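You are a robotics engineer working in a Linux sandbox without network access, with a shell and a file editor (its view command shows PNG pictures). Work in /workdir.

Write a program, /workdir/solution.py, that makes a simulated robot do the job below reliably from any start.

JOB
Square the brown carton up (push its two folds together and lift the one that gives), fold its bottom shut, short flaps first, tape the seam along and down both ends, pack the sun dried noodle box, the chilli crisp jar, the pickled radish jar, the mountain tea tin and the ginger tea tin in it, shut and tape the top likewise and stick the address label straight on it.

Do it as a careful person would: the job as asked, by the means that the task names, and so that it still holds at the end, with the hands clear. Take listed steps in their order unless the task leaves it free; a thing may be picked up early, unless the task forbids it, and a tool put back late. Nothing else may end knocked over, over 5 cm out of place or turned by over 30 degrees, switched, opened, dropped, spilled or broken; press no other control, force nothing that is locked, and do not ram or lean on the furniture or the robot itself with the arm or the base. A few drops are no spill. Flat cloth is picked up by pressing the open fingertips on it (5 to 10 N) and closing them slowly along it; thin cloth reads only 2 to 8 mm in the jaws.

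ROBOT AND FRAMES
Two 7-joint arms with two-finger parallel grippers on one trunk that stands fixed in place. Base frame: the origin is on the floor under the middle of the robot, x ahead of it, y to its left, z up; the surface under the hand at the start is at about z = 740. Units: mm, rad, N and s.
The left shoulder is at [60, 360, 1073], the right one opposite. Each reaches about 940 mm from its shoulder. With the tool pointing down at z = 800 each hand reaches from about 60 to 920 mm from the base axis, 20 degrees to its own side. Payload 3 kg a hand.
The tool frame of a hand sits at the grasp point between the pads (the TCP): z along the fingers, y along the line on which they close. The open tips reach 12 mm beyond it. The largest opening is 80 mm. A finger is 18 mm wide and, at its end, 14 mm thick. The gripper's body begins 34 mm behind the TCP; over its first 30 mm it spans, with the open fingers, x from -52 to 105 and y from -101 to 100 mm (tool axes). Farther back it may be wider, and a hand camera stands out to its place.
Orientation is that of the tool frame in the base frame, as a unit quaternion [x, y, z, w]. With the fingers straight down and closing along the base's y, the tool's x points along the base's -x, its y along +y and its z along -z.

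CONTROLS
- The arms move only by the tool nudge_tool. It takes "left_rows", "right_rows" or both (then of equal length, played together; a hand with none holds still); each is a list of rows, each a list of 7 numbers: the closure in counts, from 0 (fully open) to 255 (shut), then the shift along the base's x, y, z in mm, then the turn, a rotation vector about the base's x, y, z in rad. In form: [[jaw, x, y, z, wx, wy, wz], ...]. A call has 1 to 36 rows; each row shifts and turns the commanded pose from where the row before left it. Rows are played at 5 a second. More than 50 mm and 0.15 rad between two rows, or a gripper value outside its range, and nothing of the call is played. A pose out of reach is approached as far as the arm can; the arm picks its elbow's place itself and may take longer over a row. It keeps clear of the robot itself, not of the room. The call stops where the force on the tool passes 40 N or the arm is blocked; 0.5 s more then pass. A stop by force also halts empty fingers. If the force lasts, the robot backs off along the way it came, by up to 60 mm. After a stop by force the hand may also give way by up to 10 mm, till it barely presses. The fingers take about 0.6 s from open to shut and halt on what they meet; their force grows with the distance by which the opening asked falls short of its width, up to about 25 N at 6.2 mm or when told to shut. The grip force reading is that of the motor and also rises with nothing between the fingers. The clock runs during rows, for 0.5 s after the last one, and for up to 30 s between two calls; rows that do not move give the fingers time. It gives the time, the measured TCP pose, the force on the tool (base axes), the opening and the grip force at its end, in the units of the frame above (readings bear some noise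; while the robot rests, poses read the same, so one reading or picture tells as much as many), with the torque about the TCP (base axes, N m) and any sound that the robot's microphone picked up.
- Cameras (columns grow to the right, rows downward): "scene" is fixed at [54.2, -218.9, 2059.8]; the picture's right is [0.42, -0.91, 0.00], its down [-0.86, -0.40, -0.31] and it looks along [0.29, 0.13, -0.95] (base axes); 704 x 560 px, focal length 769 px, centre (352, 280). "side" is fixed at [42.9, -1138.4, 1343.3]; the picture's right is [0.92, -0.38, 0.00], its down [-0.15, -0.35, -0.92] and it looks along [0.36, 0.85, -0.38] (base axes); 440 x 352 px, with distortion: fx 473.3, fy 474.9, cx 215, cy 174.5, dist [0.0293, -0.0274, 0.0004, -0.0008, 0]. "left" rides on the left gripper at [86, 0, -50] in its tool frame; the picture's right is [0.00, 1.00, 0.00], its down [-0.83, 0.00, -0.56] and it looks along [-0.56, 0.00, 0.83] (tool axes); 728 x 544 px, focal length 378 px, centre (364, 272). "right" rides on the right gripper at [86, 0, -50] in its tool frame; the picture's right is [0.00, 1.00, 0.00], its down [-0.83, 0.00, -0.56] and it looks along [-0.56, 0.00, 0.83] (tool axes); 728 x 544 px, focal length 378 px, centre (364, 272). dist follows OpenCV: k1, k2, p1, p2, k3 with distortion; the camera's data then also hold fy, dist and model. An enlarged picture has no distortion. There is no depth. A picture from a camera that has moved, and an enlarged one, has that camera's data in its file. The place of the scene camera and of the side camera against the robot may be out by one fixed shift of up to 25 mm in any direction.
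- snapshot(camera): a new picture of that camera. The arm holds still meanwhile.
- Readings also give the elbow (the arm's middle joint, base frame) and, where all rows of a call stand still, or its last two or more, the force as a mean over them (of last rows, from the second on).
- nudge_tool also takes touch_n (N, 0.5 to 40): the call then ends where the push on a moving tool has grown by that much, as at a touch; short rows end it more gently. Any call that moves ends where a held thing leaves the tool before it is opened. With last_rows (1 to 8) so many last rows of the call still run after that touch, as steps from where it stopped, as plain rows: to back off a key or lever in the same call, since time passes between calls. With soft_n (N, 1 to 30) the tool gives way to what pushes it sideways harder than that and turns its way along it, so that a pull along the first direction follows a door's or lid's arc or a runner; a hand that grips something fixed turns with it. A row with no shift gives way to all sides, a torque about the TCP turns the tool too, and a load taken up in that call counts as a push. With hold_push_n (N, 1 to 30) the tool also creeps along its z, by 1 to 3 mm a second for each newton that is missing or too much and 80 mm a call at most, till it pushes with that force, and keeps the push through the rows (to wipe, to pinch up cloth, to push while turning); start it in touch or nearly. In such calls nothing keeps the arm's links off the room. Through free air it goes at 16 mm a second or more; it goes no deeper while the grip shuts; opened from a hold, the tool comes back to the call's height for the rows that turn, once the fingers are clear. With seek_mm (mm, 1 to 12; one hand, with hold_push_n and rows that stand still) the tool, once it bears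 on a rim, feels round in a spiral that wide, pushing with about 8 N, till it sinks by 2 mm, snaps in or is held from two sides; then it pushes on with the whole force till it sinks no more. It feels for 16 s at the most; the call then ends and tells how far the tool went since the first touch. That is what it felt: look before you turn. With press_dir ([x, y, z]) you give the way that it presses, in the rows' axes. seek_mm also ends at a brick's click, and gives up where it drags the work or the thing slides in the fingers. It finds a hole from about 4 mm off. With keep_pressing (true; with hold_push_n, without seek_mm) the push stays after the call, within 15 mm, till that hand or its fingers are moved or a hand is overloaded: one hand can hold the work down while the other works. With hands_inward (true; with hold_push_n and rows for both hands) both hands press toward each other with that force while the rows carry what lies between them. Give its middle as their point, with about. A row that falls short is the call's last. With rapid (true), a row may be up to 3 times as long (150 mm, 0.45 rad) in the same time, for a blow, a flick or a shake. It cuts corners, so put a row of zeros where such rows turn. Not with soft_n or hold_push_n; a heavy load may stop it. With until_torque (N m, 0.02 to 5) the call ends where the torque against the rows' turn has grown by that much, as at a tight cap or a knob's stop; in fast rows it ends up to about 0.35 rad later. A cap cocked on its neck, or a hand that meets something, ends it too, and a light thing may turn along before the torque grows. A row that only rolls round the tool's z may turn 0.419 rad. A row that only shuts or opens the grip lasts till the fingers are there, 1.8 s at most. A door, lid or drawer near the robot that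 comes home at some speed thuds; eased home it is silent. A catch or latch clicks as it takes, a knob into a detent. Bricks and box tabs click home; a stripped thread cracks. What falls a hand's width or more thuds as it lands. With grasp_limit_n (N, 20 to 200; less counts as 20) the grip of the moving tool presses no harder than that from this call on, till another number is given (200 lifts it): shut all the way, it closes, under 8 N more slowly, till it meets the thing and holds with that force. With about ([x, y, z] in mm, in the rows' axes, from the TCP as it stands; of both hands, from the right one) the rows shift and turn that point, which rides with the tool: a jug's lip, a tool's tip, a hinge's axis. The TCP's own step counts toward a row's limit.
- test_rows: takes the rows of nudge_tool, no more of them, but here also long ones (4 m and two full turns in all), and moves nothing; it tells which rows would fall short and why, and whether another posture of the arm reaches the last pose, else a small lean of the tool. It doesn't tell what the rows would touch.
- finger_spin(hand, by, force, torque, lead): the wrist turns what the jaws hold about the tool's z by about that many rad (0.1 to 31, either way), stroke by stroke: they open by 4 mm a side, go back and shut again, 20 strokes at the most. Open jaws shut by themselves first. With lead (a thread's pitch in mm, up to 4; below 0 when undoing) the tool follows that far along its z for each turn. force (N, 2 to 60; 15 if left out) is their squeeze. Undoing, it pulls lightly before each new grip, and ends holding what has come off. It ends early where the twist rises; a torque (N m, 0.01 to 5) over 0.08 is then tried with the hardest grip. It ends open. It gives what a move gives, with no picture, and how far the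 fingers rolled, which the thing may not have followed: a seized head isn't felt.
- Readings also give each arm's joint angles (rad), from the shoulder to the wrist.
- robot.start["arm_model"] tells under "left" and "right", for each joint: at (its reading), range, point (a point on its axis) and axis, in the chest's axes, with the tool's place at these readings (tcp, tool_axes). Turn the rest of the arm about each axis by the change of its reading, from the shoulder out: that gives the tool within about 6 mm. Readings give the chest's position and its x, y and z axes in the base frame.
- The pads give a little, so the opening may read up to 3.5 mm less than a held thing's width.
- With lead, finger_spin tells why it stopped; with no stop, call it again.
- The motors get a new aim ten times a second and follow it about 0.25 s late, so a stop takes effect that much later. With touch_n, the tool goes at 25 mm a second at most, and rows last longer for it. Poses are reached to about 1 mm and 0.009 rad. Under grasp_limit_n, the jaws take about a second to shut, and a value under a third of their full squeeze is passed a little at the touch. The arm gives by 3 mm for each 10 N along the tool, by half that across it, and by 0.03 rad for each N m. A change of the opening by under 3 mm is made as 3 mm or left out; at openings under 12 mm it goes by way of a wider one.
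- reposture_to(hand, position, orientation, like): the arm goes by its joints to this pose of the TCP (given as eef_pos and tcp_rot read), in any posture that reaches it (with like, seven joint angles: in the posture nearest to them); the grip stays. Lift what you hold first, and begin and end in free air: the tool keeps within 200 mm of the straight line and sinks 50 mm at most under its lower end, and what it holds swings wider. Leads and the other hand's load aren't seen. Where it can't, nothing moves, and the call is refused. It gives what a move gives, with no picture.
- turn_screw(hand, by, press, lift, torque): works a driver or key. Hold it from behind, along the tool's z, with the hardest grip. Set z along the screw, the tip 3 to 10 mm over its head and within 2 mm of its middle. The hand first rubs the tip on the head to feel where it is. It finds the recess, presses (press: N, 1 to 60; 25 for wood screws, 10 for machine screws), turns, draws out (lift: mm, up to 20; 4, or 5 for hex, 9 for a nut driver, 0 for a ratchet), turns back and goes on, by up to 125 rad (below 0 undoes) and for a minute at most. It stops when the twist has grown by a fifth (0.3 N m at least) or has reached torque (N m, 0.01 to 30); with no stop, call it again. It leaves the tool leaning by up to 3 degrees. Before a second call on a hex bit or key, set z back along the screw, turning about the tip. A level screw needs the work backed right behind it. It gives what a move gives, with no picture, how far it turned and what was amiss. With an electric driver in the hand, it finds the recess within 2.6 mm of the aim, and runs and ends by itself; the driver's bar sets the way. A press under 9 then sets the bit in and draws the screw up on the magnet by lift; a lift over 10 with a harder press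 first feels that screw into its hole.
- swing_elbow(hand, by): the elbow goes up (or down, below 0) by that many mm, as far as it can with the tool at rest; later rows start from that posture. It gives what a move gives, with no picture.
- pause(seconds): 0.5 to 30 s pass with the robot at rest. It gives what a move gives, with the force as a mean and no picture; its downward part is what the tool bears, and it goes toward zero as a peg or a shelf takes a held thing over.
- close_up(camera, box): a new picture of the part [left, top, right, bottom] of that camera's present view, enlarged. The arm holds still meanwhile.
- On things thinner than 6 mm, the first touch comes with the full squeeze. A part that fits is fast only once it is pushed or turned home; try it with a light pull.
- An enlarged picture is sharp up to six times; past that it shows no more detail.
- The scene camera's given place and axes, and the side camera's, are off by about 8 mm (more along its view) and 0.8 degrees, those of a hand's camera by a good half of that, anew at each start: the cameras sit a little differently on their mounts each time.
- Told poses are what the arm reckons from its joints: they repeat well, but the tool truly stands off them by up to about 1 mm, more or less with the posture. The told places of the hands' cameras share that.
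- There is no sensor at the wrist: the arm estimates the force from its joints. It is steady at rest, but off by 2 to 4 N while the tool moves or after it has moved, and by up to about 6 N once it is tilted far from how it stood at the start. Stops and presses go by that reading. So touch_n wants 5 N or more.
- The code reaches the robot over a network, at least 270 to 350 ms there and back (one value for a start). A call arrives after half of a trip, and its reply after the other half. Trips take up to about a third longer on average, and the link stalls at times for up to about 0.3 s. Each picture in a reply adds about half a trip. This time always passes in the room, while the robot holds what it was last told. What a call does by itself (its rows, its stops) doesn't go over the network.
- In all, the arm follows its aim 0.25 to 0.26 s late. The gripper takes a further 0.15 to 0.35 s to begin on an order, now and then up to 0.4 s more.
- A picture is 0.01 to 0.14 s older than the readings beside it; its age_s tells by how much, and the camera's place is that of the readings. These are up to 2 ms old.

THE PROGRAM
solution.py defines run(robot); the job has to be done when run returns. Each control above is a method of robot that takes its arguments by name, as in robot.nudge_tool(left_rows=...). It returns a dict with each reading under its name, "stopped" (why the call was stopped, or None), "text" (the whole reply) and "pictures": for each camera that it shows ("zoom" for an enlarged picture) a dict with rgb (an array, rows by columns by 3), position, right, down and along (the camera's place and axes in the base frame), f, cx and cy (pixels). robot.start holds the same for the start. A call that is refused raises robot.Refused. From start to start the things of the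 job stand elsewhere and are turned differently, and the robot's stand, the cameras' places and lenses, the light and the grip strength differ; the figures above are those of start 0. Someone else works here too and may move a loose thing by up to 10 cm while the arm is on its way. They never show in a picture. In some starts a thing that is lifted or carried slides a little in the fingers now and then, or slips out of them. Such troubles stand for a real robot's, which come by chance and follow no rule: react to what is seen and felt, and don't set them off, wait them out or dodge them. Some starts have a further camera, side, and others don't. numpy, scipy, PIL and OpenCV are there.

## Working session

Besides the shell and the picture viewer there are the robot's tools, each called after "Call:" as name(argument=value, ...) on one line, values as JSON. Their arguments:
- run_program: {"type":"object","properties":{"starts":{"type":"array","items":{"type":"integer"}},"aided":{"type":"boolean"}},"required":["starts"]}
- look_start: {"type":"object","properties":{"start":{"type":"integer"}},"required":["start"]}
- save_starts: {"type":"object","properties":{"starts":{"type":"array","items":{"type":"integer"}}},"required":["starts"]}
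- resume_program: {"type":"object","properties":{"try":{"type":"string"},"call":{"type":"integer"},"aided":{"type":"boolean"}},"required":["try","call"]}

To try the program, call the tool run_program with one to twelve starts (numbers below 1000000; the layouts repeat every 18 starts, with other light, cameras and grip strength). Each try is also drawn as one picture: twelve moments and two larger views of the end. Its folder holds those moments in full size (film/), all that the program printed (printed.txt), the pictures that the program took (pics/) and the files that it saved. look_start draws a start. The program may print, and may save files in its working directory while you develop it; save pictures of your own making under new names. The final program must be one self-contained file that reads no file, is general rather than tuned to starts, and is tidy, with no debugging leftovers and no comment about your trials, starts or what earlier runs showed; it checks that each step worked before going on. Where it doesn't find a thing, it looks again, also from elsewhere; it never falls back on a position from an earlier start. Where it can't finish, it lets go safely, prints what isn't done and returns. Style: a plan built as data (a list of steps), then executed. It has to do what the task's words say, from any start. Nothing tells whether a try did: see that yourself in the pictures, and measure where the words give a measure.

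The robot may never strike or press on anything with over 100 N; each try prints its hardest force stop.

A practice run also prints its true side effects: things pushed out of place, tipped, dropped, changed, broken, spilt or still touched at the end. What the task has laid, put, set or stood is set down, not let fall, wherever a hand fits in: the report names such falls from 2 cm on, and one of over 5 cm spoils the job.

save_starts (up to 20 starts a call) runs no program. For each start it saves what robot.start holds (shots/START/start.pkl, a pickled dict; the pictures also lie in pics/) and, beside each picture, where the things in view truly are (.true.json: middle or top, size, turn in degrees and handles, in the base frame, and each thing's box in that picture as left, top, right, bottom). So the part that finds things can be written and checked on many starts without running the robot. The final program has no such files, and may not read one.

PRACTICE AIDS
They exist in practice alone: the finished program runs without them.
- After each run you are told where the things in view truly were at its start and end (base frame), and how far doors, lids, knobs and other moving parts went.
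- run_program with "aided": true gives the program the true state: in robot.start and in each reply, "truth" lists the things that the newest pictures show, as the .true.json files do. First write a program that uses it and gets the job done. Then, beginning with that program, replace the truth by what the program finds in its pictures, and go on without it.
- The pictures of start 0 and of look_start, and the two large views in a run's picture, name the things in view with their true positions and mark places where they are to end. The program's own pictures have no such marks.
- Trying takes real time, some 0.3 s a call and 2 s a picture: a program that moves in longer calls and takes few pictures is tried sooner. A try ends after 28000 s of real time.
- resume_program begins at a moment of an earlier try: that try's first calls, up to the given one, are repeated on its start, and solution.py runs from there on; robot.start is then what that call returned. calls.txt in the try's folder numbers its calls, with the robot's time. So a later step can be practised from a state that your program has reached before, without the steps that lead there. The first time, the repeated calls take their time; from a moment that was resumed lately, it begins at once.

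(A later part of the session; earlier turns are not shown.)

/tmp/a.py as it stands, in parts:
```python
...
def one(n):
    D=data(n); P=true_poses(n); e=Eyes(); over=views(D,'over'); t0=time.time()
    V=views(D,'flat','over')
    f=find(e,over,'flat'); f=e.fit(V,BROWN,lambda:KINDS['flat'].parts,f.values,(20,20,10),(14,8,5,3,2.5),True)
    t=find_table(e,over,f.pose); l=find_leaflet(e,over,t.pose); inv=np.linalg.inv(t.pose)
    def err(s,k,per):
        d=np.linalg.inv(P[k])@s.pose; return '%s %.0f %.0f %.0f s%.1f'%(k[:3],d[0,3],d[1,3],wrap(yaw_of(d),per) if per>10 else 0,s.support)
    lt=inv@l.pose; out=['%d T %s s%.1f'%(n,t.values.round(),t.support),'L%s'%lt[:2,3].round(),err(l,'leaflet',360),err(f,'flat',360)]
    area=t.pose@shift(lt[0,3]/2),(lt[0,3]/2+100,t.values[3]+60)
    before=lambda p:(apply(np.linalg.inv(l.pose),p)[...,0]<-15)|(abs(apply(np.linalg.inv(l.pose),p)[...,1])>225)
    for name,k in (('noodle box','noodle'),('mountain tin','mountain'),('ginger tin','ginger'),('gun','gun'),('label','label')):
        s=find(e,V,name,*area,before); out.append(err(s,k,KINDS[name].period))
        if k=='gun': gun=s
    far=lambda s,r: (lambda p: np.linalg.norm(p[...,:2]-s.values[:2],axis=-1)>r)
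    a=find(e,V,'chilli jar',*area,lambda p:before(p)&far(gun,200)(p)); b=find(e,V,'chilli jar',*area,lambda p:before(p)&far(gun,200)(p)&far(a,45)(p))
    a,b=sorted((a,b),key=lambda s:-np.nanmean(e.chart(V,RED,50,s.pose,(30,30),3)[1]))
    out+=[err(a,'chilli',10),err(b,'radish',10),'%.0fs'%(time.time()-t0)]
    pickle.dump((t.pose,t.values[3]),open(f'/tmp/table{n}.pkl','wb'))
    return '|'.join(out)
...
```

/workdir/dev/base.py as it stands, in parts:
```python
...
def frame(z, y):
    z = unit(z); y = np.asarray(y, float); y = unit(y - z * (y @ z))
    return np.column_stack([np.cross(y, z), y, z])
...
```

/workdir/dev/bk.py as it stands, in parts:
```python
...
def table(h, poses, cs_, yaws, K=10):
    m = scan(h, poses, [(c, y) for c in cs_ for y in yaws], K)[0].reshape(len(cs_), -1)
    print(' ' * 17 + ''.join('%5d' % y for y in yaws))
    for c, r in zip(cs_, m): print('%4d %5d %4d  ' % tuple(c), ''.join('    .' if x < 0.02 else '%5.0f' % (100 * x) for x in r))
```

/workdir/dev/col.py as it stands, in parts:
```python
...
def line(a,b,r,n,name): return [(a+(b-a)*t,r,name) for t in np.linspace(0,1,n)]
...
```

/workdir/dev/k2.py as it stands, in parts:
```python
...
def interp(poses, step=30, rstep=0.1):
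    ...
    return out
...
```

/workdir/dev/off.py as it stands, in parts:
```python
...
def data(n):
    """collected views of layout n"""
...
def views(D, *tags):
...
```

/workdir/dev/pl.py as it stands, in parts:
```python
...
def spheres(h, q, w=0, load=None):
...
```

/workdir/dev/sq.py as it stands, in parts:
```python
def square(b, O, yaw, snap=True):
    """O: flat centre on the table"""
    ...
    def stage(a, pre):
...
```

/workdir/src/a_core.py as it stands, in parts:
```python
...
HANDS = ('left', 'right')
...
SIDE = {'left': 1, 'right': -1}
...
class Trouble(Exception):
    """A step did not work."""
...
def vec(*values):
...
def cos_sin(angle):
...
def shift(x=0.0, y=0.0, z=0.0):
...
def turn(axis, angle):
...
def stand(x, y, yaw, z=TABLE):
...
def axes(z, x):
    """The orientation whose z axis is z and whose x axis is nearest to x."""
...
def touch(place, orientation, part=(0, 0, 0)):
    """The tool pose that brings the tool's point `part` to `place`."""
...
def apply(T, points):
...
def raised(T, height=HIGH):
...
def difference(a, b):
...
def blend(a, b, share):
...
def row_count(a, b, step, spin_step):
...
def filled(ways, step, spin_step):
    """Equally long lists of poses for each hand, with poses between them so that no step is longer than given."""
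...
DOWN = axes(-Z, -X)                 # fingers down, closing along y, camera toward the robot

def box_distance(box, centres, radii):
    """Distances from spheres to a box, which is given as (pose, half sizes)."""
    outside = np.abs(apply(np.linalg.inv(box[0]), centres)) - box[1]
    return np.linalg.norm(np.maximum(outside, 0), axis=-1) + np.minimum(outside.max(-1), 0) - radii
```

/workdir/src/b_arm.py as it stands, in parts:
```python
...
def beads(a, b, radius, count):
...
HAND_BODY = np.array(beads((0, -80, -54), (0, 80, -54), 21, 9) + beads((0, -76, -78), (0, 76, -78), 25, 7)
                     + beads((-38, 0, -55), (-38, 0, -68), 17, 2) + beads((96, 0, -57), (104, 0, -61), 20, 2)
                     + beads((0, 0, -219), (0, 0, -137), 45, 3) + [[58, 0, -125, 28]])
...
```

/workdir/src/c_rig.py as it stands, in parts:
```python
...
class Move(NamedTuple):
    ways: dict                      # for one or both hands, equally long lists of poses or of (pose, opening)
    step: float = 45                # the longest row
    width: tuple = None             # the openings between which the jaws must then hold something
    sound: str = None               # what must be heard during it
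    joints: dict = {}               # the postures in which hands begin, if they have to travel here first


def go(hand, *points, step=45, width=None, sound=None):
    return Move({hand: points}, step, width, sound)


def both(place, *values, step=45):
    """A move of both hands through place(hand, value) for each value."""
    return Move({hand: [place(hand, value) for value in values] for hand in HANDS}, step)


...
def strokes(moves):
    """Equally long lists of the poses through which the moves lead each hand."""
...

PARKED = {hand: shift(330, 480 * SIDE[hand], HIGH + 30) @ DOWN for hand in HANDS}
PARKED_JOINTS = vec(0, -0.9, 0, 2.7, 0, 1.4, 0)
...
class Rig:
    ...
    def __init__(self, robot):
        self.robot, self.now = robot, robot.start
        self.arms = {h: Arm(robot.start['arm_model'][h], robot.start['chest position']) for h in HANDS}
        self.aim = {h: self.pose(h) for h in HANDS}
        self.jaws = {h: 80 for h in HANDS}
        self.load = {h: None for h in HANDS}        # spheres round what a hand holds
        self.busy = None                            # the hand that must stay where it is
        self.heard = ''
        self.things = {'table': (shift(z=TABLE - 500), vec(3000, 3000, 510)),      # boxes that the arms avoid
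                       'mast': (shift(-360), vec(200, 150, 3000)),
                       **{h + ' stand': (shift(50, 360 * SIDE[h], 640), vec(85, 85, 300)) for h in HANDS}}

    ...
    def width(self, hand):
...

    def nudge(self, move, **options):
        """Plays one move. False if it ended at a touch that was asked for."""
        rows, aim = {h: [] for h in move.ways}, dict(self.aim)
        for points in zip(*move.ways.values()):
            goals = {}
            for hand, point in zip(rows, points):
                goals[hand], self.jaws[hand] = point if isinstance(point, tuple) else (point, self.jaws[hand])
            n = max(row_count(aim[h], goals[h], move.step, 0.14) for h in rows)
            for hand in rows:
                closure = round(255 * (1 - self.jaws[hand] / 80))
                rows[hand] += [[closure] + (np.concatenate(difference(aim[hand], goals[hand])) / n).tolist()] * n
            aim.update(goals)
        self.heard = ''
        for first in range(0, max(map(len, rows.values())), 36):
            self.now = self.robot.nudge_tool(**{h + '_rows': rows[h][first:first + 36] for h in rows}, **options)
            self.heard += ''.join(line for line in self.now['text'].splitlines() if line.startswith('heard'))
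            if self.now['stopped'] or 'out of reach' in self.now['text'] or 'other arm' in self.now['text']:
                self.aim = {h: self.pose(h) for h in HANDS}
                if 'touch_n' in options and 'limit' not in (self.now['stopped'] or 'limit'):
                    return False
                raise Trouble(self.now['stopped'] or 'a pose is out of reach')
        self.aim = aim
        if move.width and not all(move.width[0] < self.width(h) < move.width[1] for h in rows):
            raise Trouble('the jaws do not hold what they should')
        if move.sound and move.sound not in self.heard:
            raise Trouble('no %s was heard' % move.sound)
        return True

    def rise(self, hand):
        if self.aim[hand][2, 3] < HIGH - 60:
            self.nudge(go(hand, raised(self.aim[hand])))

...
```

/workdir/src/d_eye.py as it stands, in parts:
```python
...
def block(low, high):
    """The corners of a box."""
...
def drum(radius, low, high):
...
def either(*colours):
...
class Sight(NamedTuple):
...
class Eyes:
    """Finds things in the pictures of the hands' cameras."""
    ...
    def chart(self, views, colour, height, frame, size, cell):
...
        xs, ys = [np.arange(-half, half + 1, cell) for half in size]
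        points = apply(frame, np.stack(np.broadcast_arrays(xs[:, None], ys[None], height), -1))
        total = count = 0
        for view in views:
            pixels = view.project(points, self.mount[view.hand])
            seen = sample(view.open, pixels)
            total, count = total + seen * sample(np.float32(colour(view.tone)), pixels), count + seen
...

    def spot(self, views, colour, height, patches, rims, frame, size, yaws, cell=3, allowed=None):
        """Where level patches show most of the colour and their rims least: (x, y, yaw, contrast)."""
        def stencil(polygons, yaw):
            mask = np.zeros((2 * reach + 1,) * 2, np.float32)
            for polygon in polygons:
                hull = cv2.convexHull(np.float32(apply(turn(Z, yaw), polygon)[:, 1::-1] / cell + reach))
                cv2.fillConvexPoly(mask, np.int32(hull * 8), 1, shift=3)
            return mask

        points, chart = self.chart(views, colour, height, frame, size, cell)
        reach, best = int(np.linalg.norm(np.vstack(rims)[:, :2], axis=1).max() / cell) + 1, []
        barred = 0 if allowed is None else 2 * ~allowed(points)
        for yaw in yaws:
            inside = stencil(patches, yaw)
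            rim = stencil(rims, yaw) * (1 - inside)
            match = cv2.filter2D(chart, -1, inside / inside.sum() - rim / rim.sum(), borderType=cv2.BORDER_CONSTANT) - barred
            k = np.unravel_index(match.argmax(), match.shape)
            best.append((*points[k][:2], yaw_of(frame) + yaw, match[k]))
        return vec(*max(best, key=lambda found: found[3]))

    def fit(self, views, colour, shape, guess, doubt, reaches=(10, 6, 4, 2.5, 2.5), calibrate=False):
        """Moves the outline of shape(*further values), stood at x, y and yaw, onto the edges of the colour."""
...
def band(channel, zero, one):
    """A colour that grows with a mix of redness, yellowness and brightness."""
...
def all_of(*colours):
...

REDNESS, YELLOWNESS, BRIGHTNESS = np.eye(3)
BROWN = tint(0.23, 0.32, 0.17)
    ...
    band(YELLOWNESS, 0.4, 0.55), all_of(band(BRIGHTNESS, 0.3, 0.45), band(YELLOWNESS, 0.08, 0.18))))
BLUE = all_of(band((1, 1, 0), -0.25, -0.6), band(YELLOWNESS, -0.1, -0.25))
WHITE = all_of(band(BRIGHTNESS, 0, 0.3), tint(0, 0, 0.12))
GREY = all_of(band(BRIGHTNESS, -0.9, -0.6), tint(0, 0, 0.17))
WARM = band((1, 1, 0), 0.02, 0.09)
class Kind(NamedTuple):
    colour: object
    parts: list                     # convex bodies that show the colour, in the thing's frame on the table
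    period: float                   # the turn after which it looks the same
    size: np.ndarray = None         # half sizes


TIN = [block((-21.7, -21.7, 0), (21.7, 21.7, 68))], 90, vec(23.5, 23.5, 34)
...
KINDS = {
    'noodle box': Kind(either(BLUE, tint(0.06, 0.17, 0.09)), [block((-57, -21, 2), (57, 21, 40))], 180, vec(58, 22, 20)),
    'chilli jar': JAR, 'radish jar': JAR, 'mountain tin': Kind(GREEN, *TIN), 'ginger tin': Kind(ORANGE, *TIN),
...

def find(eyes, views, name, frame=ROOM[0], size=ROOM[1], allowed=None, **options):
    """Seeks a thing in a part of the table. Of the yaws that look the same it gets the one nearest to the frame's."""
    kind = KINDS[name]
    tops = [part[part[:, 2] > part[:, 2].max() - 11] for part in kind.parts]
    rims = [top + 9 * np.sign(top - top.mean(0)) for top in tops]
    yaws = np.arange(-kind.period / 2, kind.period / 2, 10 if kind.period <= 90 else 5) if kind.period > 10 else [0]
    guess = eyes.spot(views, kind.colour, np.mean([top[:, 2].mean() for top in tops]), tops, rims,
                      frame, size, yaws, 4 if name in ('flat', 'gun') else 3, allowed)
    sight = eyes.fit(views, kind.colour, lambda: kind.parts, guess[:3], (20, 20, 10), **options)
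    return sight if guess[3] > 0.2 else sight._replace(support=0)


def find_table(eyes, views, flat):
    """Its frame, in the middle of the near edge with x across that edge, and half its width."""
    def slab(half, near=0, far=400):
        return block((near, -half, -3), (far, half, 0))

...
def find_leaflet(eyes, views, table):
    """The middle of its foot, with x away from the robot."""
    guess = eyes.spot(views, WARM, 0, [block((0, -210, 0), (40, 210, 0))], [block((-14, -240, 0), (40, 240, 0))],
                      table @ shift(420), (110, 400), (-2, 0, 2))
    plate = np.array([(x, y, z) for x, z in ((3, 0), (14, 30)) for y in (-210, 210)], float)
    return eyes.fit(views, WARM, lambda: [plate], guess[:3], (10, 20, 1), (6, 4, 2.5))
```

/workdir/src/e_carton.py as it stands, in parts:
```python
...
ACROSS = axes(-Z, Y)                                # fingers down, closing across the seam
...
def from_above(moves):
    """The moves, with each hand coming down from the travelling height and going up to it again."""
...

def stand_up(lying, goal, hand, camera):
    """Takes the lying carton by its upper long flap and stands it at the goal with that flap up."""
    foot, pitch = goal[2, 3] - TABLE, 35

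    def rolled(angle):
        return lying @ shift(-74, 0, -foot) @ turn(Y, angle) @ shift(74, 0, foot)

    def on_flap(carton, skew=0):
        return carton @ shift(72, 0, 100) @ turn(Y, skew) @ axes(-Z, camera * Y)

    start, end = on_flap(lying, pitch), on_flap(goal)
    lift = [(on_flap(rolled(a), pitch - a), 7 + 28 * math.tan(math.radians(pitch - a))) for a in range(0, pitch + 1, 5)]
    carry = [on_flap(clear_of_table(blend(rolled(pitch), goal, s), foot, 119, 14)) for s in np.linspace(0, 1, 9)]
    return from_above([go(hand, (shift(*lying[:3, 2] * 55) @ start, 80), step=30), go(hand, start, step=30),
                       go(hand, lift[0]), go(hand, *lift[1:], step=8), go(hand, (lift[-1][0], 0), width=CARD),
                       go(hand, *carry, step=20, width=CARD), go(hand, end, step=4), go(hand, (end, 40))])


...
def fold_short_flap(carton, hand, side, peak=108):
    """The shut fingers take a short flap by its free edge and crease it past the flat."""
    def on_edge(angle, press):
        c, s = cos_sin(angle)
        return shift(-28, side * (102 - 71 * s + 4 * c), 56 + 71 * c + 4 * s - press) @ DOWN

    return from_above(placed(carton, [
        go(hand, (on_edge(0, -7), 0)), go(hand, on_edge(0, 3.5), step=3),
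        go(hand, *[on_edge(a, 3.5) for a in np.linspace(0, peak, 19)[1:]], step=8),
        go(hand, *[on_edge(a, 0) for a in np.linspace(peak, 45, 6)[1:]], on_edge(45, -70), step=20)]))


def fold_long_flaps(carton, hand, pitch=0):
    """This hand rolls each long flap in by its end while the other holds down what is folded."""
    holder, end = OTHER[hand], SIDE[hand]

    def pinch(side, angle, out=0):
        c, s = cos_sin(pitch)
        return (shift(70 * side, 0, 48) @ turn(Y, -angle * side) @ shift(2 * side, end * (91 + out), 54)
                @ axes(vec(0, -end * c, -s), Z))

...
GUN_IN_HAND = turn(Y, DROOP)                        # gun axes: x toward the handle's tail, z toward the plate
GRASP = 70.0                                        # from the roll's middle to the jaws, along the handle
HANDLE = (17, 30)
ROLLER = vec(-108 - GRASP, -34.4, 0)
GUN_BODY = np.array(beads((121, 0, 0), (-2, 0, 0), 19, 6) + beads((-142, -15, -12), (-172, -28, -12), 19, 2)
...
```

```bash
cd /workdir && python3 - <<'EOF'
s=open('src/d_eye.py').read()
s=s.replace("""        return points, total / np.maximum(count, 0.5)""","""        return points, np.dstack([total / np.maximum(count, 0.5), np.minimum(count, 1)])""")
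s=s.replace('''"""The colour on a level plane, as the views show it, on a grid about the frame."""''','''"""A grid about the frame on a level plane; for each point its share of the colour and whether it is seen."""''')
s=s.replace("""        points, chart = self.chart(views, colour, height, frame, size, cell)
""","""        def mean(mask):
            sums = cv2.filter2D(chart, -1, mask / mask.sum(), borderType=cv2.BORDER_CONSTANT)
            return (sums[..., 0] + 0.01) / (sums[..., 1] + 0.04)

        points, chart = self.chart(views, colour, height, frame, size, cell)
""")
s=s.replace("""            rim = stencil(rims, yaw) * (1 - inside)
            match = cv2.filter2D(chart, -1, inside / inside.sum() - rim / rim.sum(), borderType=cv2.BORDER_CONSTANT) - barred
""","""            match = mean(inside) - mean(stencil(rims, yaw) * (1 - inside)) - barred
""")
s=s.replace("""    guess = eyes.spot(views, WARM, 0, [block((0, -210, 0), (40, 210, 0))], [block((-14, -240, 0), (40, 240, 0))],
                      table @ shift(420), (110, 400), (-2, 0, 2))""","""    guess = eyes.spot(views, all_of(WARM, GREY), 0, [block((0, -210, 0), (25, 210, 0))], [block((-20, -240, 0), (25, 240, 0))],
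                      table @ shift(420), (130, 400), (-2, 0, 2), 3,
                      lambda points: (np.abs(apply(np.linalg.inv(table), points) - (420, -30, 0)) < 90).all(-1))""")
open('src/d_eye.py','w').write(s)
s=open('/tmp/a.py').read()
s=s.replace("find_table(e,over,","find_table(e,V,").replace("find_leaflet(e,over,","find_leaflet(e,V,").replace("(30,30),3)[1])","(30,30),3)[1][...,0])")
open('/tmp/a.py','w').write(s)
EOF
OMP_NUM_THREADS=1 python3 /tmp/a.py > /tmp/o.txt;  cut -d'|' -f1-3,5 /tmp/o.txt; python3 - <<'EOF'
import re
for l in open('/tmp/o.txt'):
    for f in l.split('|')[3:-1]:
        w=f.split(); e=[float(x) for x in w[1:4]]; e[0]-=5*(w[0]=='gun')
        if max(map(abs,e))>3 or float(w[4][1:])<.45: print(l.split()[0],f,end='; ')
EOF
```

```text
0 T [ 261. -171.    0.  369.] s0.8|L[411. -44.]|lea -0 -1 0 s0.4|noo 1 1 0 s0.8
1 T [ 359. -222.    0.  369.] s0.9|L[416. -29.]|lea -2 -0 -0 s0.4|noo 496 -422 60 s0.0
2 T [ 236. -270.    0.  369.] s0.3|L[434. -48.]|lea -1 0 -0 s0.4|noo 1 1 0 s0.7
3 T [ 311. -169.    0.  369.] s0.9|L[415. -31.]|lea -2 1 0 s0.5|noo 527 -405 60 s0.0
4 T [ 259. -169.    0.  369.] s0.8|L[416. -30.]|lea -2 2 -0 s0.4|noo -258 -419 4 s0.1
5 T [ 210. -120.    0.  368.] s0.9|L[409. -46.]|lea -2 0 0 s0.4|noo 438 -459 -15 s0.0
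6 T [ 261. -169.    0.  369.] s0.9|L[415. -31.]|lea -0 2 0 s0.4|noo 524 -343 60 s0.0
7 T [ 310. -121.    0.  369.] s0.7|L[408. -39.]|lea -1 -1 -0 s0.4|noo -331 -463 15 s0.1
8 T [ 310. -170.    0.  368.] s0.9|L[416. -31.]|lea -1 0 -0 s0.4|noo -0 0 0 s0.8
9 T [ 213. -173.    0.  369.] s0.4|L[513. -31.]|lea -1 -1 0 s0.5|noo -244 -482 4 s0.1
10 T [ 227. -170.    0.  369.] s0.3|L[426. -53.]|lea -1 -0 0 s0.5|noo -1 35 1 s0.3
11 T [ 262. -118.    0.  368.] s0.6|L[415. -31.]|lea -1 1 0 s0.3|noo -1 1 0 s0.8
12 T [ 311. -119.    0.  369.] s0.8|L[417. -30.]|lea 1 1 -0 s0.4|noo 470 -450 2 s0.0
13 T [ 201. -168.    0.  369.] s0.4|L[474. -31.]|lea -2 2 -0 s0.4|noo -319 -412 5 s0.2
14 T [ 311. -170.    0.  369.] s0.9|L[417. -31.]|lea 0 -0 -0 s0.4|noo 1 1 0 s0.9
15 T [ 587. -290.   45.  369.] s0.9|L[416. -31.]|lea 0 -0 -0 s0.5|noo -0 1 0 s0.8
16 T [ 659. -288.   45.  368.] s0.5|L[417. -28.]|lea 2 4 -1 s0.4|noo 0 -0 1 s0.8
17 T [ 361. -271.    0.  369.] s0.9|L[416. -29.]|lea -1 -0 -0 s0.4|noo 415 -408 60 s0.0
1 noo 496 -422 60 s0.0; 1 mou 1 2 -4 s0.4; 1 gin -1 -1 1 s0.4; 3 noo 527 -405 60 s0.0; 4 noo -258 -419 4 s0.1; 5 noo 438 -459 -15 s0.0; 6 noo 524 -343 60 s0.0; 7 noo -331 -463 15 s0.1; 7 gin 2 -0 0 s0.4; 9 noo -244 -482 4 s0.1; 10 noo -1 35 1 s0.3; 12 noo 470 -450 2 s0.0; 12 gin -2 -1 -0 s0.4; 13 noo -319 -412 5 s0.2; 14 gin -1 0 -0 s0.4; 16 gin 1 -0 -1 s0.4; 17 noo 415 -408 60 s0.0; 
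```

```bash
cd /workdir && cat > /tmp/b.py <<'EOF'
exec(open('/workdir/dev/off.py').read())
ims=[]
for n in (9,13,10,1):
    D=data(n); e=Eyes(); V=views(D,'flat','over')
    c=e.chart(V,either(GREY,BROWN),0,stand(500,-150,0),(450,500),4)[1]; b=e.chart(V,BLUE,40,stand(500,-150,0),(450,500),4)[1]
    ims.append(np.uint8(255*np.dstack([np.minimum(1,2*b[...,0]),c[...,0],1-c[...,1]]))[::-1,::-1])
cv2.imwrite('/workdir/pics/m.png',np.hstack(ims)[...,::-1])
EOF
python3 /tmp/b.py
```

```text
(no output)
```

View /workdir/pics/m.png

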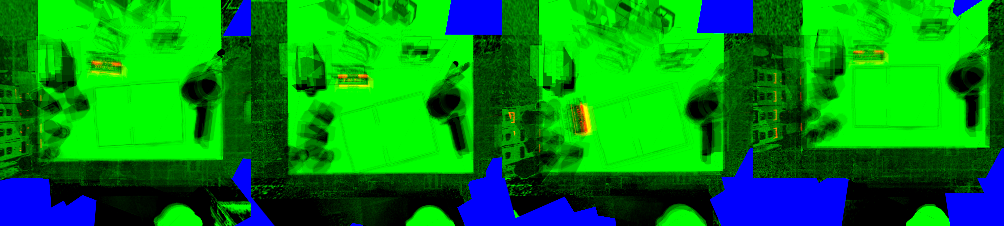

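```bash
cd /workdir && python3 - <<'EOF'
s=open('src/d_eye.py').read()
s=s.replace("def slab(half, near=0, far=400):","def slab(half, near=0, far=140):")
s=s.replace("""    size: np.ndarray = None         # half sizes
""","""    size: np.ndarray = None         # half sizes
    mark: object = None             # a colour that tells it from other things, if its own does not
""").replace("vec(58, 22, 20)),","vec(58, 22, 20), BLUE),").replace("eyes.spot(views, kind.colour, np.mean","eyes.spot(views, kind.mark or kind.colour, np.mean").replace("guess[3] > 0.2 else","guess[3] > 0.1 else")
s=s.replace("""    sight = eyes.fit(views, kind.colour, lambda: kind.parts, guess[:3], (20, 20, 10), **options)
""","""    sight = eyes.fit(views, kind.colour, lambda: kind.parts, guess[:3], (20, 20, 10), (12, 8, 5, 3, 2.5, 2.5))
""").replace("allowed=None, **options):","allowed=None):")
open('src/d_eye.py','w').write(s)
EOF
cat > /tmp/c.py <<'EOF'
for l in open('/tmp/o.txt'):
    F=l.split('|'); print(F[0],F[1],end=' ')
    for f in F[2:-1]:
        w=f.split(); e=[float(x) for x in w[1:4]]; e[0]-=5*(w[0]=='gun')
        if max(map(abs,e))>3 or float(w[4][1:])<.3: print(f,end='; ')
    print()
EOF
OMP_NUM_THREADS=1 python3 /tmp/a.py > /tmp/o.txt; python3 /tmp/c.py
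```

```text
0 T [ 261. -171.    0.  369.] s0.8 L[411. -44.] noo 477 -469 -10 s0.0; 
1 T [ 359. -222.    0.  369.] s0.9 L[416. -29.] noo 496 -422 60 s0.0; mou 1 2 -4 s0.4; 
2 T [ 260. -270.    0.  369.] s0.9 L[410. -48.] noo 486 -416 -47 s0.0; 
3 T [ 311. -169.    0.  369.] s0.9 L[415. -31.] noo 527 -405 60 s0.0; 
4 T [ 259. -169.    0.  369.] s0.8 L[416. -30.] noo -2 17 6 s0.3; 
5 T [ 210. -120.    0.  368.] s0.9 L[409. -46.] noo 438 -459 -15 s0.0; 
6 T [ 261. -169.    0.  369.] s0.9 L[415. -31.] noo -168 -464 30 s0.0; 
7 T [ 310. -121.    0.  369.] s0.7 L[408. -39.] noo 479 120 -37 s0.0; 
8 T [ 310. -170.    0.  368.] s0.9 L[416. -31.] noo -272 -456 0 s0.0; 
9 T [ 310. -172.    0.  369.] s0.9 L[416. -30.] noo -236 -483 4 s0.1; 
10 T [ 260. -170.    0.  369.] s0.9 L[393. -53.] noo -1 35 1 s0.4; 
11 T [ 262. -118.    0.  368.] s0.6 L[415. -31.] noo 468 -453 -10 s0.0; 
12 T [ 311. -120.    0.  369.] s0.8 L[417. -30.] noo 470 -450 2 s0.0; 
13 T [ 260. -168.    0.  369.] s0.9 L[416. -31.] noo 498 -409 10 s0.0; 
14 T [ 311. -170.    0.  369.] s0.9 L[417. -31.] noo -237 -456 0 s0.0; 
15 T [ 587. -290.   45.  369.] s0.9 L[416. -31.] noo 511 -382 -10 s0.0; 
16 T [ 659. -288.   45.  368.] s0.5 L[417. -28.] lea 2 4 -1 s0.4; noo 539 -415 -2 s0.0; 
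17 T [ 361. -271.    0.  369.] s0.9 L[416. -29.] noo 436 -369 60 s0.0; 
```

```bash
cd /workdir && python3 - <<'EOF'
s=open('src/d_eye.py').read()
s=s.replace("(sums[..., 0] + 0.01) / (sums[..., 1] + 0.04)","sums[..., 0] / (sums[..., 1] + 0.04)")
s=s.replace("""REDNESS, YELLOWNESS""","""def solid(colour):
    \"\"\"The colour with the gaps in its print filled.\"\"\"
    return lambda tone: cv2.morphologyEx(np.float32(colour(tone)), cv2.MORPH_CLOSE, np.ones((21, 21)))


REDNESS, YELLOWNESS""").replace("vec(58, 22, 20), BLUE),","vec(58, 22, 20),\n                       solid(BLUE)),").replace("guess[3] > 0.1 else","guess[3] > 0.2 else")
s=s.replace("BLUE = all_of(band((1, 1, 0), -0.25, -0.6), band(YELLOWNESS, -0.1, -0.25))","BLUE = all_of(band((1, 1, 0), -0.25, -0.5), band(YELLOWNESS, -0.08, -0.2))")
open('src/d_eye.py','w').write(s)
EOF
OMP_NUM_THREADS=1 python3 /tmp/a.py > /tmp/o.txt; python3 /tmp/c.py | grep ';'
```

```text
1 T [ 359. -222.    0.  369.] s0.9 L[416. -29.] mou 1 2 -4 s0.4; 
10 T [ 260. -170.    0.  369.] s0.9 L[393. -53.] noo -3 25 11 s0.2; 
16 T [ 659. -288.   45.  368.] s0.5 L[417. -28.] lea 2 4 -1 s0.4; 
```

```bash
cd /workdir && python3 - <<'EOF'
s=open('src/d_eye.py').read()
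s=s.replace("""    sight = eyes.fit(views, kind.colour, lambda: kind.parts, guess[:3], (20, 20, 10), (12, 8, 5, 3, 2.5, 2.5))
    return sight if guess[3] > 0.2 else sight._replace(support=0)
""","""    best = Sight(guess[:3], 0)
    for offset in (0, 0, 0), (15, 0, 0), (-15, 0, 0), (0, 15, 0), (0, -15, 0), (0, 0, 15), (0, 0, -15):
        if guess[3] > 0.2 and best.support < 0.5:
            sight = eyes.fit(views, kind.colour, lambda: kind.parts, guess[:3] + offset, (20, 20, 10), (12, 8, 5, 3, 2.5, 2.5))
            best = sight if sight.support > best.support else best
    return best
""")
open('src/d_eye.py','w').write(s)
EOF
OMP_NUM_THREADS=1 python3 /tmp/a.py > /tmp/o.txt; python3 /tmp/c.py | grep ';'; cp /tmp/a.py dev/test_survey.py; for r in 015 021 022; do echo "== $r"; sed -n '/^def run/,$p' runs/${r}_start11/solution.py | cut -c1-220; done; cat runs/022_start11/printed.txt | cut -c1-150 | head -40
```

```text
16 T [ 659. -288.   45.  368.] s0.5 L[417. -28.] lea 2 4 -1 s0.4; 
== 015
def run(robot):
    b = Bot(robot)
    RL = fzx(-Z, Y); RR = fzx(-Z, Y)
    yl, yr, x = 48, -292, 378
    b.path(left=[([x, yl+14, 754], RL), ([x, yl+8, 754], RL)], right=[([x, yr-14, 754], RR), ([x, yr-8, 754], RR)], step=5)
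    OUT = np.array([[-8,0,12],[-52,0,-42],[-52,0,-80]], float)
    def stage(a, pre):
        c, s = cs(a); tilt = np.interp(a, [15, 55, 95, 115], [0, 12, 12, 24])
        R = rot(X, -tilt) @ RL
        n = V(0, s, c); hinge = V(x, yl, 744)
        L = at([x, yl, 742], R, [-8, 0, 12])[0]
        L[2] += max(0, 742 - (L + R @ V(8, 0, 12))[2])
        need = max([4 * s] + [(4 - (L + R @ o - hinge) @ n) / s for o in OUT[1:]]) if a > 40 else 4 * s
        L = L + Y * (need - pre)
        C = hinge - 200 * Y + 140 * V(0, -c, s)
        d = np.interp(a, [2, 60, 100, 128], [7, 10, 10, 22])
        tip = C - Y * 4 * s - Z * d
        if a > 90: tip = C - 4 * n - d * V(0, -c, s)
        return (L, R), at(tip + pre * Y, RR, [8, 0, 12])
    def run1(lst, **kw):
        w = [stage(*e) for e in lst]
        b.path(left=[e[0] for e in w], right=[e[1] for e in w], **kw)
    run1([(2, 9.5)], step=1.5)
    run1([(a, np.interp(a, [2, 6, 14, 25], [9.5, 9.5, 4.5, 2.5])) for a in np.arange(3, 26, 1.)])
    for a0, a1 in ((25, 64), (64, 90), (90, 105), (105, 117), (117, 128), (128, 110), (110, 80)):
        run1([(a, 2.5 if a1 > a0 else np.interp(a, [90, 128], [-2, 2.5])) for a in np.linspace(a0, a1, 11)[1:]], tag=str(a1))
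        b.snap('side', ('left wall', 'inside'), box=[60, 130, 320, 340])
    b.path(left=[(b.cmd['left'][0] + V(0, 15, 0), None), (b.cmd['left'][0] + V(0, 15, 200), None)], right=[(b.cmd['right'][0] + V(0, -15, 0), None), (b.cmd['right'][0] + V(0, -100, 100), None)])
    b.snap('side', ('left wall', 'inside'), box=[60, 130, 320, 340])
== 021
def run(robot):
    b = Bot(robot)
    RL = fzx(-Z, Y); x = 378
    snap = lambda: b.snap('side', ('left wall', 'inside'), box=[60, 130, 320, 340])
    w = 60; t = 15
    RH = rot(X, t) @ fzx(-Z, -X)
    def hook(a, ya, side=0, down=0):
        c, s = cs(a)
        C = V(x, ya - 200 - 140 * c, 744 + 140 * s)
        return at(C + V(0, -4 * s + side, 4 - down), RH, [0, -w / 2, 12 - w * math.tan(math.radians(t))])
    def stop(a, ya, pre):
        c, s = cs(a); tilt = np.interp(a, [15, 55], [0, 12])
        R = rot(X, -tilt) @ RL
        n = V(0, s, c); hinge = V(x, ya, 744)
        L = at([x, ya, 742], R, [-8, 0, 12])[0]
        L[2] += max(0, 742 - (L + R @ V(8, 0, 12))[2])
        need = max([4 * s] + [(4 - (L + R @ V(*o) - hinge) @ n) / s for o in ((-52, 0, -42), (-52, 0, -80)) if a > 40])
        return L + Y * (need - pre), R
    YA = lambda a: 48 - 100 * (cs(24)[0] - cs(min(a, 90))[0])
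    H = hook(24, 48, -10, -10)
    b.path(right=[(b.cmd['right'][0] + V(0, -10, 0), None), (b.cmd['right'][0] + V(0, -10, 80), None), (H[0] + 60 * Z, H[1], 64), H])
    def run1(lst, tag='', down=1, side=2):
        b.path(left=[stop(a, YA(a), side) for a in lst], right=[hook(a, YA(a), side, down) for a in lst], tag=tag, step=10)
    run1([24]); snap()
    run1(np.arange(27, 91, 3.)); snap()
    for i in range(3):
        b.last = robot.pause(seconds=10); b.show('pause')
    ya = YA(90)
    def back(a0, a1): 
        lst = np.linspace(a0, a1, 20)
        b.path(left=[stop(a, ya, 2) for a in lst], right=[hook(a, ya, 0, np.interp(a, sorted([a0, a1]), [-25, 0] if a1 < a0 else [0, -25])) for a in lst], step=10)
    back(90, 30); snap()
== 022
def run(robot):
    b = Bot(robot); b.jaw['right'] = 64
    RL = fzx(-Z, Y); x = 378
    snap = lambda: b.snap('side', ('left wall', 'inside'), box=[60, 130, 320, 340])
    w = 60; t = 15
    RH = rot(X, t) @ fzx(-Z, -X)
    def hook(a, ya, side=0, down=0):
        c, s = cs(a)
        C = V(x, ya - 200 - 140 * c, 744 + 140 * s)
        return at(C + V(0, -4 * s + side, 4 - down), RH, [0, -w / 2, 12 - w * math.tan(math.radians(t))])
    def stop(a, ya, pre):
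        c, s = cs(a); tilt = np.interp(a, [15, 55], [0, 12])
        R = rot(X, -tilt) @ RL
        n = V(0, s, c); hinge = V(x, ya, 744)
        L = at([x, ya, 745], R, [-8, 0, 12])[0]
        L[2] += max(0, 745 - (L + R @ V(8, 0, 12))[2])
        need = max([4 * s] + [(4 - (L + R @ V(*o) - hinge) @ n) / s for o in ((-52, 0, -42), (-52, 0, -80)) if a > 40])
        return L + Y * (need - pre), R
    ya = -30
    lst = np.arange(88, 103, 2.)
    b.path(left=[stop(a, ya, 3) for a in lst], right=[hook(a, ya, 2, np.interp(a, [88, 102], [1, 6])) for a in lst], step=10); snap()
    b.by('left', [0, 15, 0], step=5); snap()
    b.by('left', [0, 60, 250])
    def arc(a0, a1, d0, d1):
        b.path(right=[hook(a, ya, 0, d) for a, d in zip(np.linspace(a0, a1, 16), np.linspace(d0, d1, 16))], step=10, tag=str(a1)); snap()
    arc(102, 125, 6, 4)
    arc(125, 150, 4, 3)
    arc(150, 120, 3, 2)
    arc(120, 95, 2, 0)
    arc(95, 75, 0, -10)
    b.by('right', [0, -40, 60]); snap()
 t 68.2 | l [376.9  27.1 754.1] F[ 0.8 15.2 -2.4] w0.0 | r [ 377.4 -174.5  882.2] F[  1.2 -14.1  -1.6] w62.3 
    off left [-1.1 -0.2 -4.3] 0.004
   SNAP C left wall 116.1
 t 70.1 | l [376.4  38.  754.2] F[ 1.3  0.6 -2.3] w0.0 
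    off left [-1.6 -4.3 -4.2] 0.033
   SNAP C inside [334.0, -142.0, 816.0] y-90.0 tNone; C left wall 113.0
 t 73.1 | l [ 375.7   97.4 1005.3] F[ 1.6  0.1 -1.4] w0.0 
    off left [-2.3 -4.9 -3.1] 0.035
125 t 77.2 | r [ 377.2 -120.2  862.2] F[0.7 0.5 0. ] w59.7 
   SNAP C inside [335.0, -117.0, 813.0] y-90.0 tNone; C left wall 127.4
150 t 80.7 | r [378.7 -95.8 850.1] F[-0.9  0.4  2.6] w59.7 stopped in row 11 (right hand): the force on the tool passed its limit at 49 N (the reading
    >> stops so far: 1, the hardest at 49 N
    off right [  0.7 -15.1  31.3] 0.019
   SNAP C inside [337.0, -102.0, 813.0] y-90.0 tNone; C left wall 135.0
120 t 82.8 | r [381.5 -94.3 850.2] F[1.6 1.1 2.4] w59.7 stopped in row 3 (right hand): the force on the tool passed its limit at 60 N (the readings ar
    >> stops so far: 2, the hardest at 60 N
    off right [  3.5  39.1 -20.9] 0.034
   SNAP C inside [340.0, -98.0, 813.0] y-90.0 tNone; C left wall 135.0
95 t 88.2 | r [ 378.  -190.   890.6] F[-1.   0.5  1.4] w59.7 
    >> stops so far: 2, the hardest at 60 N
   SNAP C left wall 97.3
75 t 92.7 | r [ 377.9 -238.5  895.7] F[1.  1.8 0. ] w59.3 
    >> stops so far: 2, the hardest at 60 N
   SNAP C left wall 89.6
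 t 94.5 | r [ 377.9 -279.1  955.2] F[0.  1.  1.9] w59.3 
    >> stops so far: 2, the hardest at 60 N
   SNAP C left wall 89.6
```

```bash
cd /workdir && for r in 082 083; do echo "== $r"; sed -n '/^ARM0/,$p' runs/${r}_start11/solution.py | tail -n +2 | cut -c1-240; grep -v '^ *$' runs/${r}_start11/printed.txt | grep -E 'SNAP|score' | cut -c1-170 | tail -12; done
```

```text
== 082
def run(robot):
    rig = begin(robot, 262, 0, 0); goods11(rig); rig.robot.loud = False
    F = stand(439,-116,0,UPRIGHT); rig.things['carton'] = (F, vec(76,106,119))
    def outside(h, a, lift=0):
        c, s = cos_sin(a)
        r = 59 if a >= 0 else 71
        return F @ touch((0, SIDE[h]*(102-r*s+2*c), 44+r*c+2*s+lift-(12 if a < 0 else 0)), axes(-Z, SIDE[h]*Y), (-8 if a<=90 else 8, 0, 12))
    def long_in(h, a, far, lift=0):
        c, s = cos_sin(a); o = 1 if h == far else -1; lean = 14 * max(0, 1 - max(a,0)/60)
        return F @ touch((o*(72+58*s-2*c), 0, 48+58*c+2*s+lift), turn(Y, o*lean) @ axes(-Z, o*X), (8 if a <= 90 else -8, 0, 12))
    def look(tag):
        T = snap(rig, (' top',), around=(440,-116,870), size=260); c = T.get('brown carton',{}); print('     ', tag, [rig.force(h) for h in HANDS], c.get('centre'), c.get('yaw'), c.get('tilt'))
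    try:
        mv = rig.prepare(from_above([both(lambda h, l: (long_in(h, -10, far, l), 0), 50, 0, step=20), both(lambda h, a: long_in(h, a, far), *range(-10, 131, 5), step=10),
              both(lambda h, a: long_in(h, a, far), *range(130, 50, -10), step=20)]) for far in HANDS)
        rig.play(mv[:2]); look('in'); rig.play(mv[2:3]); look('peak'); rig.play(mv[3:]); look('rest')
        rig.play(rig.prepare([from_above([both(lambda h, l: shift(0,SIDE[h]*6) @ outside(h, -85, l), 50, 0), both(outside, *range(-85, 41, 10))])])[:2])
        for peak in (-30, 0, 20, 40):
            rig.nudge(both(outside, *range(-85, peak+1, 5), step=10)); look('peak %d' % peak)
            rig.nudge(both(outside, *range(peak, -86, -5), step=20)); look('rest')
    except Trouble as e:
        print('TROUBLE', e); look('')
272 SNAP back t 1; front t -0; left t -76; right t -76
274 SNAP back t -130; front t -127
278 SNAP back t -69; front t -68; left t -76; right t -76
    score 0.30 [0] {'left': array([-0. , -0.3,  0.6,  2.3,  0.2,  1.1, -1.1]), 'right': array([ 0.2, -0.5, -0.1,  2.5, -0. ,  1.1, -1.4])}
287 SNAP front t -68; left t -28; right t -32
289 SNAP left t -55; right t -57
291 SNAP back t -69; front t -68; left t 4; right t -4
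293 SNAP left t -48; right t -38
295 SNAP back t -69; front t -68; left t 21; right t 19
297 SNAP left t -5; right t -7
299 SNAP back t -69; front t -68; left t 41; right t 40
301 SNAP left t 8; right t 8
== 083
def run(robot):
    rig = begin(robot, 301, 0, 0); goods11(rig); rig.robot.loud = False
    F = stand(440,-116,0,UPRIGHT); rig.things['carton'] = (F, vec(76,106,119))
    def outside(h, a, lift=0):
        c, s = cos_sin(a)
        r = 59 - max(a,0)/10 if a >= 0 else 71
        return F @ touch((0, SIDE[h]*(102-r*s+2*c), 44+r*c+2*s+lift-(12 if a < 0 else 0)), turn(X, -SIDE[h]*max(0,a)/6) @ axes(-Z, SIDE[h]*Y), (-8, 0, 12))
    def look(tag):
        T = snap(rig, (' top',), around=(440,-116,870), size=260); c = T.get('brown carton',{}); print('     ', tag, [rig.force(h) for h in HANDS], c.get('centre'), c.get('yaw'), c.get('tilt'))
        if not any('left top' in k or 'right top' in k for k in T): snap(rig, (' top',), cam='left')
    try:
        rig.nudge(both(outside, *range(-85, 1, 5), step=20))
        for peak, wait in ((90, 0), (104, 0), (104, 20), (104, 0), (112, 0)):
            rig.nudge(both(outside, *range(0, peak+1, 2), step=10)); look('peak %d' % peak)
            if wait: rig.robot.pause(seconds=wait)
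            rig.nudge(both(outside, *range(peak, -1, -4), step=20)); look('rest')
    except Trouble as e:
        print('TROUBLE', e); look('')
305 SNAP front t -68; left t 94; right t 95
307 SNAP back t -69; front t -68; left t 28; right t 29
310 SNAP left t 116; right t 115
312 SNAP back t -69; front t -68; left t 51; right t 50
315 SNAP left t 115; right t 116
318 SNAP back t -69; front t -68; left t 60; right t 60
321 SNAP left t 115; right t 116
323 SNAP back t -69; front t -68; left t 60; right t 60
326 SNAP left t 124; right t 127
328 SNAP back t -69; front t -68; left t 64; right t 66
```

```bash
cd /workdir && python3 - <<'EOF'
s=open('src/a_core.py').read()
a=s.index("def box_distance(")
s=s[:a]+'''def box_distance(box, centres, radii=0):
    """Distances from spheres to a box, given as (pose, half sizes), or a drum, given as (pose, (radius, half height))."""
    local = apply(np.linalg.inv(box[0]), centres)
    if len(box[1]) == 2:
        local = np.stack([np.hypot(local[..., 0], local[..., 1]), local[..., 2]], -1)
    outside = np.abs(local) - box[1]
    return np.linalg.norm(np.maximum(outside, 0), axis=-1) + np.minimum(outside.max(-1), 0) - radii


def cloud(box):
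    """Spheres (rows of centre and radius) that stand in for a box or a drum."""
    pose, half = box
    if len(half) == 2:
        return np.array([[*apply(pose, (0, 0, z)), half[0]] for z in (-half[1] / 2, half[1] / 2)])
    grid = np.stack(np.meshgrid(*[np.linspace(-h, h, int(h / 12) + 2) for h in half]), -1).reshape(-1, 3)
    return np.c_[apply(pose, grid), np.zeros(len(grid))]


def gap(boxes, spheres):
    return min([box_distance(box, spheres[:, :3], spheres[:, 3]).min() for box in boxes], default=np.inf)
'''
open('src/a_core.py','w').write(s)

s=open('src/c_rig.py').read()
s=s.replace('''    joints: dict = {}               # the postures in which hands begin, if they have to travel here first


def go(hand, *points, step=45, width=None, sound=None):
    return Move({hand: points}, step, width, sound)


def both(place, *values, step=45):
    """A move of both hands through place(hand, value) for each value."""
    return Move({hand: [place(hand, value) for value in values] for hand in HANDS}, step)
''','''    touch: float = None             # the force at which it ends early
    push: float = None              # the force with which the fingers bear down during it
    wait: float = 0                 # seconds to hold still afterwards
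    joints: dict = {}               # the postures in which hands begin, if they have to travel here first


def go(hand, *points, **options):
    return Move({hand: points}, **options)


def both(place, *values, **options):
    """A move of both hands through place(hand, value) for each value."""
    return Move({hand: [place(hand, value) for value in values] for hand in HANDS}, **options)
''')
s=s.replace('''PARKED = {''','''def sweep(moves, opening=0):
    """Spheres that fill the room through which the moves lead the hands."""
    fingers = [bead for side in (-1, 1) for bead in
               beads((0, side * (opening / 2 + 6), 4), (0, side * (opening / 2 + 12), -26), 9, 3)]
    hand = np.vstack([HAND_BODY, fingers])
    poses = np.array([pose for way in filled(strokes(moves), 25, 0.3).values() for pose in way])
    return np.c_[apply(poses, hand[:, :3]).reshape(-1, 3), np.tile(hand[:, 3], len(poses))]


PARKED = {''')
a=s.index("    def nudge("); b=s.index("    def rise(")
s=s[:a]+'''    def nudge(self, move):
        """Plays one move. False if it ended at a touch."""
        rows, aim = {h: [] for h in move.ways}, dict(self.aim)
        for points in zip(*move.ways.values()):
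            goals = {}
            for hand, point in zip(rows, points):
                goals[hand], self.jaws[hand] = point if isinstance(point, tuple) else (point, self.jaws[hand])
                if move.push:
                    goals[hand] = shift(z=aim[hand][2, 3] - goals[hand][2, 3]) @ goals[hand]
            n = max(row_count(aim[h], goals[h], move.step, 0.14) for h in rows)
            for hand in rows:
                closure = round(255 * (1 - self.jaws[hand] / 80))
                rows[hand] += [[closure] + (np.concatenate(difference(aim[hand], goals[hand])) / n).tolist()] * n
            aim.update(goals)
        options = {name: force for name, force in (('touch_n', move.touch), ('hold_push_n', move.push)) if force}
        heard, stop = '', None
        for first in range(0, max(map(len, rows.values())), 36):
            self.now = self.robot.nudge_tool(**{h + '_rows': rows[h][first:first + 36] for h in rows}, **options)
            heard += ''.join(line for line in self.now['text'].splitlines() if line.startswith('heard'))
            stop = self.now['stopped'] or next((why for why in ('out of reach', 'other arm') if why in self.now['text']), None)
            if stop:
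                break
        self.aim = {h: self.pose(h) for h in HANDS} if stop or move.push else aim
        if stop and not (move.touch and 'touch' in stop):
            raise Trouble(stop)
        if move.width and not all(move.width[0] < self.width(h) < move.width[1] for h in rows):
            raise Trouble('the jaws do not hold what they should')
        if move.sound and move.sound not in heard:
            raise Trouble('no %s was heard' % move.sound)
        if move.wait:
            self.now = self.robot.pause(seconds=move.wait)
        return not stop

'''+s[b:]
s=s.replace("        self.heard = ''\n","")
open('src/c_rig.py','w').write(s)

s=open('src/e_carton.py').read()
s=s.replace('''def stand_up(''','''def square_up(flat):
    """The hands push the flat's two folds together and lift the right one; then the right hand hooks over it and
    bends the walls well past upright, so that they spring back square. Angles are those of the short walls."""
    def left_fold(angle):
        return flat @ shift(0, 170 - 100 * (cos_sin(30)[0] - cos_sin(np.clip(angle, 30, 90))[0]))

    def right_fold(angle, inward, down):
        c, s = cos_sin(angle)
        return vec(0, -200 - 140 * c - 4 * s + inward, 4 + 140 * s - down)

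    def stop(angle, press):
        (c, s), tilt = cos_sin(angle), np.interp(angle, (15, 55), (0, 12))
        pose = touch((0, 0, np.interp(angle, (30, 60), (2, 5)) + 16 * cos_sin(tilt)[1]), turn(X, -tilt) @ ACROSS, (-8, 0, 12))
        knuckles = apply(pose, [(-52, 0, -42), (-52, 0, -80)]) - 4 * Z
        return left_fold(angle) @ shift(0, max(4 * s, *(4 - knuckles @ (0, s, c)) / s) - press) @ pose

    def prise(hand, stage):
        angle, press = stage[:2]
        pose = stop(angle, press) if hand == 'left' else left_fold(angle) @ touch(
            right_fold(angle, press, np.interp(angle, (2, 60), (7, 10))), ACROSS, (8, 0, 12))
        return shift(z=sum(stage[2:])) @ pose, 0

    def hook(angle, inward=2, down=1, base=None):
        return left_fold(base or angle) @ touch(right_fold(angle, inward, down - 4), turn(X, 15) @ DOWN, (0, -30, -4))

    def opening(hand, angle):
        return stop(angle, 2) if hand == 'left' else hook(angle, 2, np.interp(angle, (88, 102), (1, 5)))

    return from_above([
        both(prise, (2, -7, 80)), both(prise, (2, -7), step=15), both(prise, (2, 9.5), step=1.5),
        both(prise, *[(a, np.interp(a, (6, 14, 25), (9.5, 4.5, 2.5))) for a in range(3, 37)]),
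        go('right', prise('right', (36, -4)), prise('right', (28, -14)), prise('right', (28, -14, 70)), step=10),
        go('right', (shift(z=60) @ hook(30, -14, -10), 64), hook(30, -14, -10), hook(30, -14), step=20),
        both(opening, *range(30, 103, 3), step=10),
        go('left', stop(102, -15), step=5), go('left', shift(z=150) @ stop(102, -30)),
        go('right', *[hook(a, 0, 5) for a in range(104, 125, 2)], step=10),
        go('right', *[hook(a, 0, 4) for a in np.arange(124.5, 138, 0.5)], touch=8, wait=6),
        go('right', *[hook(a, 0, np.interp(a, (75, 95, 125), (-10, 0, 3))) for a in range(125, 74, -5)], step=10),
        go('right', hook(75, -40, -70), step=20)])


def stand_up(''')
s=s.replace('''def fold_long_flaps(''','''def bend_flaps(carton, first, last, far=None, wait=0):
    """Both hands push the short flaps, or the long ones with the hand `far` on the far one, from one angle to
    another. Angles count outward from upright."""
    def on_flap(hand, stage):
        angle, lift = stage
        flap = turn(Z, 90 * SIDE[hand]) @ shift(102, 0, 44) if far is None else turn(Z, 180 * (hand != far)) @ shift(72, 0, 48)
        (c, s), lean = cos_sin(angle), max(0, 14 - 0.1 * angle)
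        on_edge = push * (angle - lean) < 0
        place = (71 if on_edge else 58) * vec(s, 0, c) - 2 * push * vec(c, 0, -s) + lift * Z
        corner = 8 * push * np.sign(cos_sin(angle - lean)[0]), 0, 0 if on_edge else 12
        return carton @ flap @ touch(place, turn(Y, lean) @ axes(-Z, X), corner), 0

    push = np.sign(last - first)
    start, release = first - 12 * push, last - 30 * push
    return from_above([both(on_flap, (start, 60)), both(on_flap, (start, 0), step=20),
                       both(on_flap, *[(a, 0) for a in np.linspace(start, last, 25)[1:]], step=10, wait=wait),
                       both(on_flap, *[(a, 0) for a in np.linspace(last, release, 6)[1:]], (release, 110), step=15)])


def fold_long_flaps(''')
s=s.replace("np.linspace(0, peak, 19)[1:]], step=8),","np.linspace(0, peak, 19)[1:]], step=8, wait=8),")
s=s.replace("GRASP = 70.0 ","GRASP = 75.0 ").replace("ROLLER = vec(-108 - GRASP,","ROLLER = vec(-103 - GRASP,")
s+='''

# ---------------------------------------------------------------- moves on the goods

def drag(hand, start, end, spread):
    """The fingertips bear down on a thing's top, at the pose `start`, and slide it over the table."""
    way = [blend(start, end, share) for share in np.linspace(0, 1, 5)]
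    return from_above([go(hand, (shift(z=80) @ start, 80)), go(hand, (shift(z=2) @ start, spread), step=15),
                       go(hand, *[start] * 8, push=6), go(hand, *way, step=5, push=6), go(hand, shift(z=60) @ end, step=15)])


def transfer(hand, grasp, release, width, height):
    """Picks up a thing of that width and sets it down, with the TCP no lower than `height` on the way."""
    held = width - 7, width + 4
    return from_above([go(hand, (shift(z=90) @ grasp, 80)), go(hand, (shift(z=50) @ grasp, width + 13), grasp, step=15),
                       go(hand, (grasp, 0), width=held),
                       go(hand, raised(grasp, height), raised(release, height), shift(z=14) @ release, step=20, width=held),
                       go(hand, shift(z=-1) @ release, step=2, touch=7), go(hand, (release, width + 7)),
                       go(hand, shift(z=60) @ release, step=15)])
'''
open('src/e_carton.py','w').write(s)
EOF
grep -h -m2 -i "touch" runs/0[0-7]*/printed.txt | cut -c1-220 | sort | uniq | head -4
```

```text
    self.play(self.prepare(variants, touching))
```

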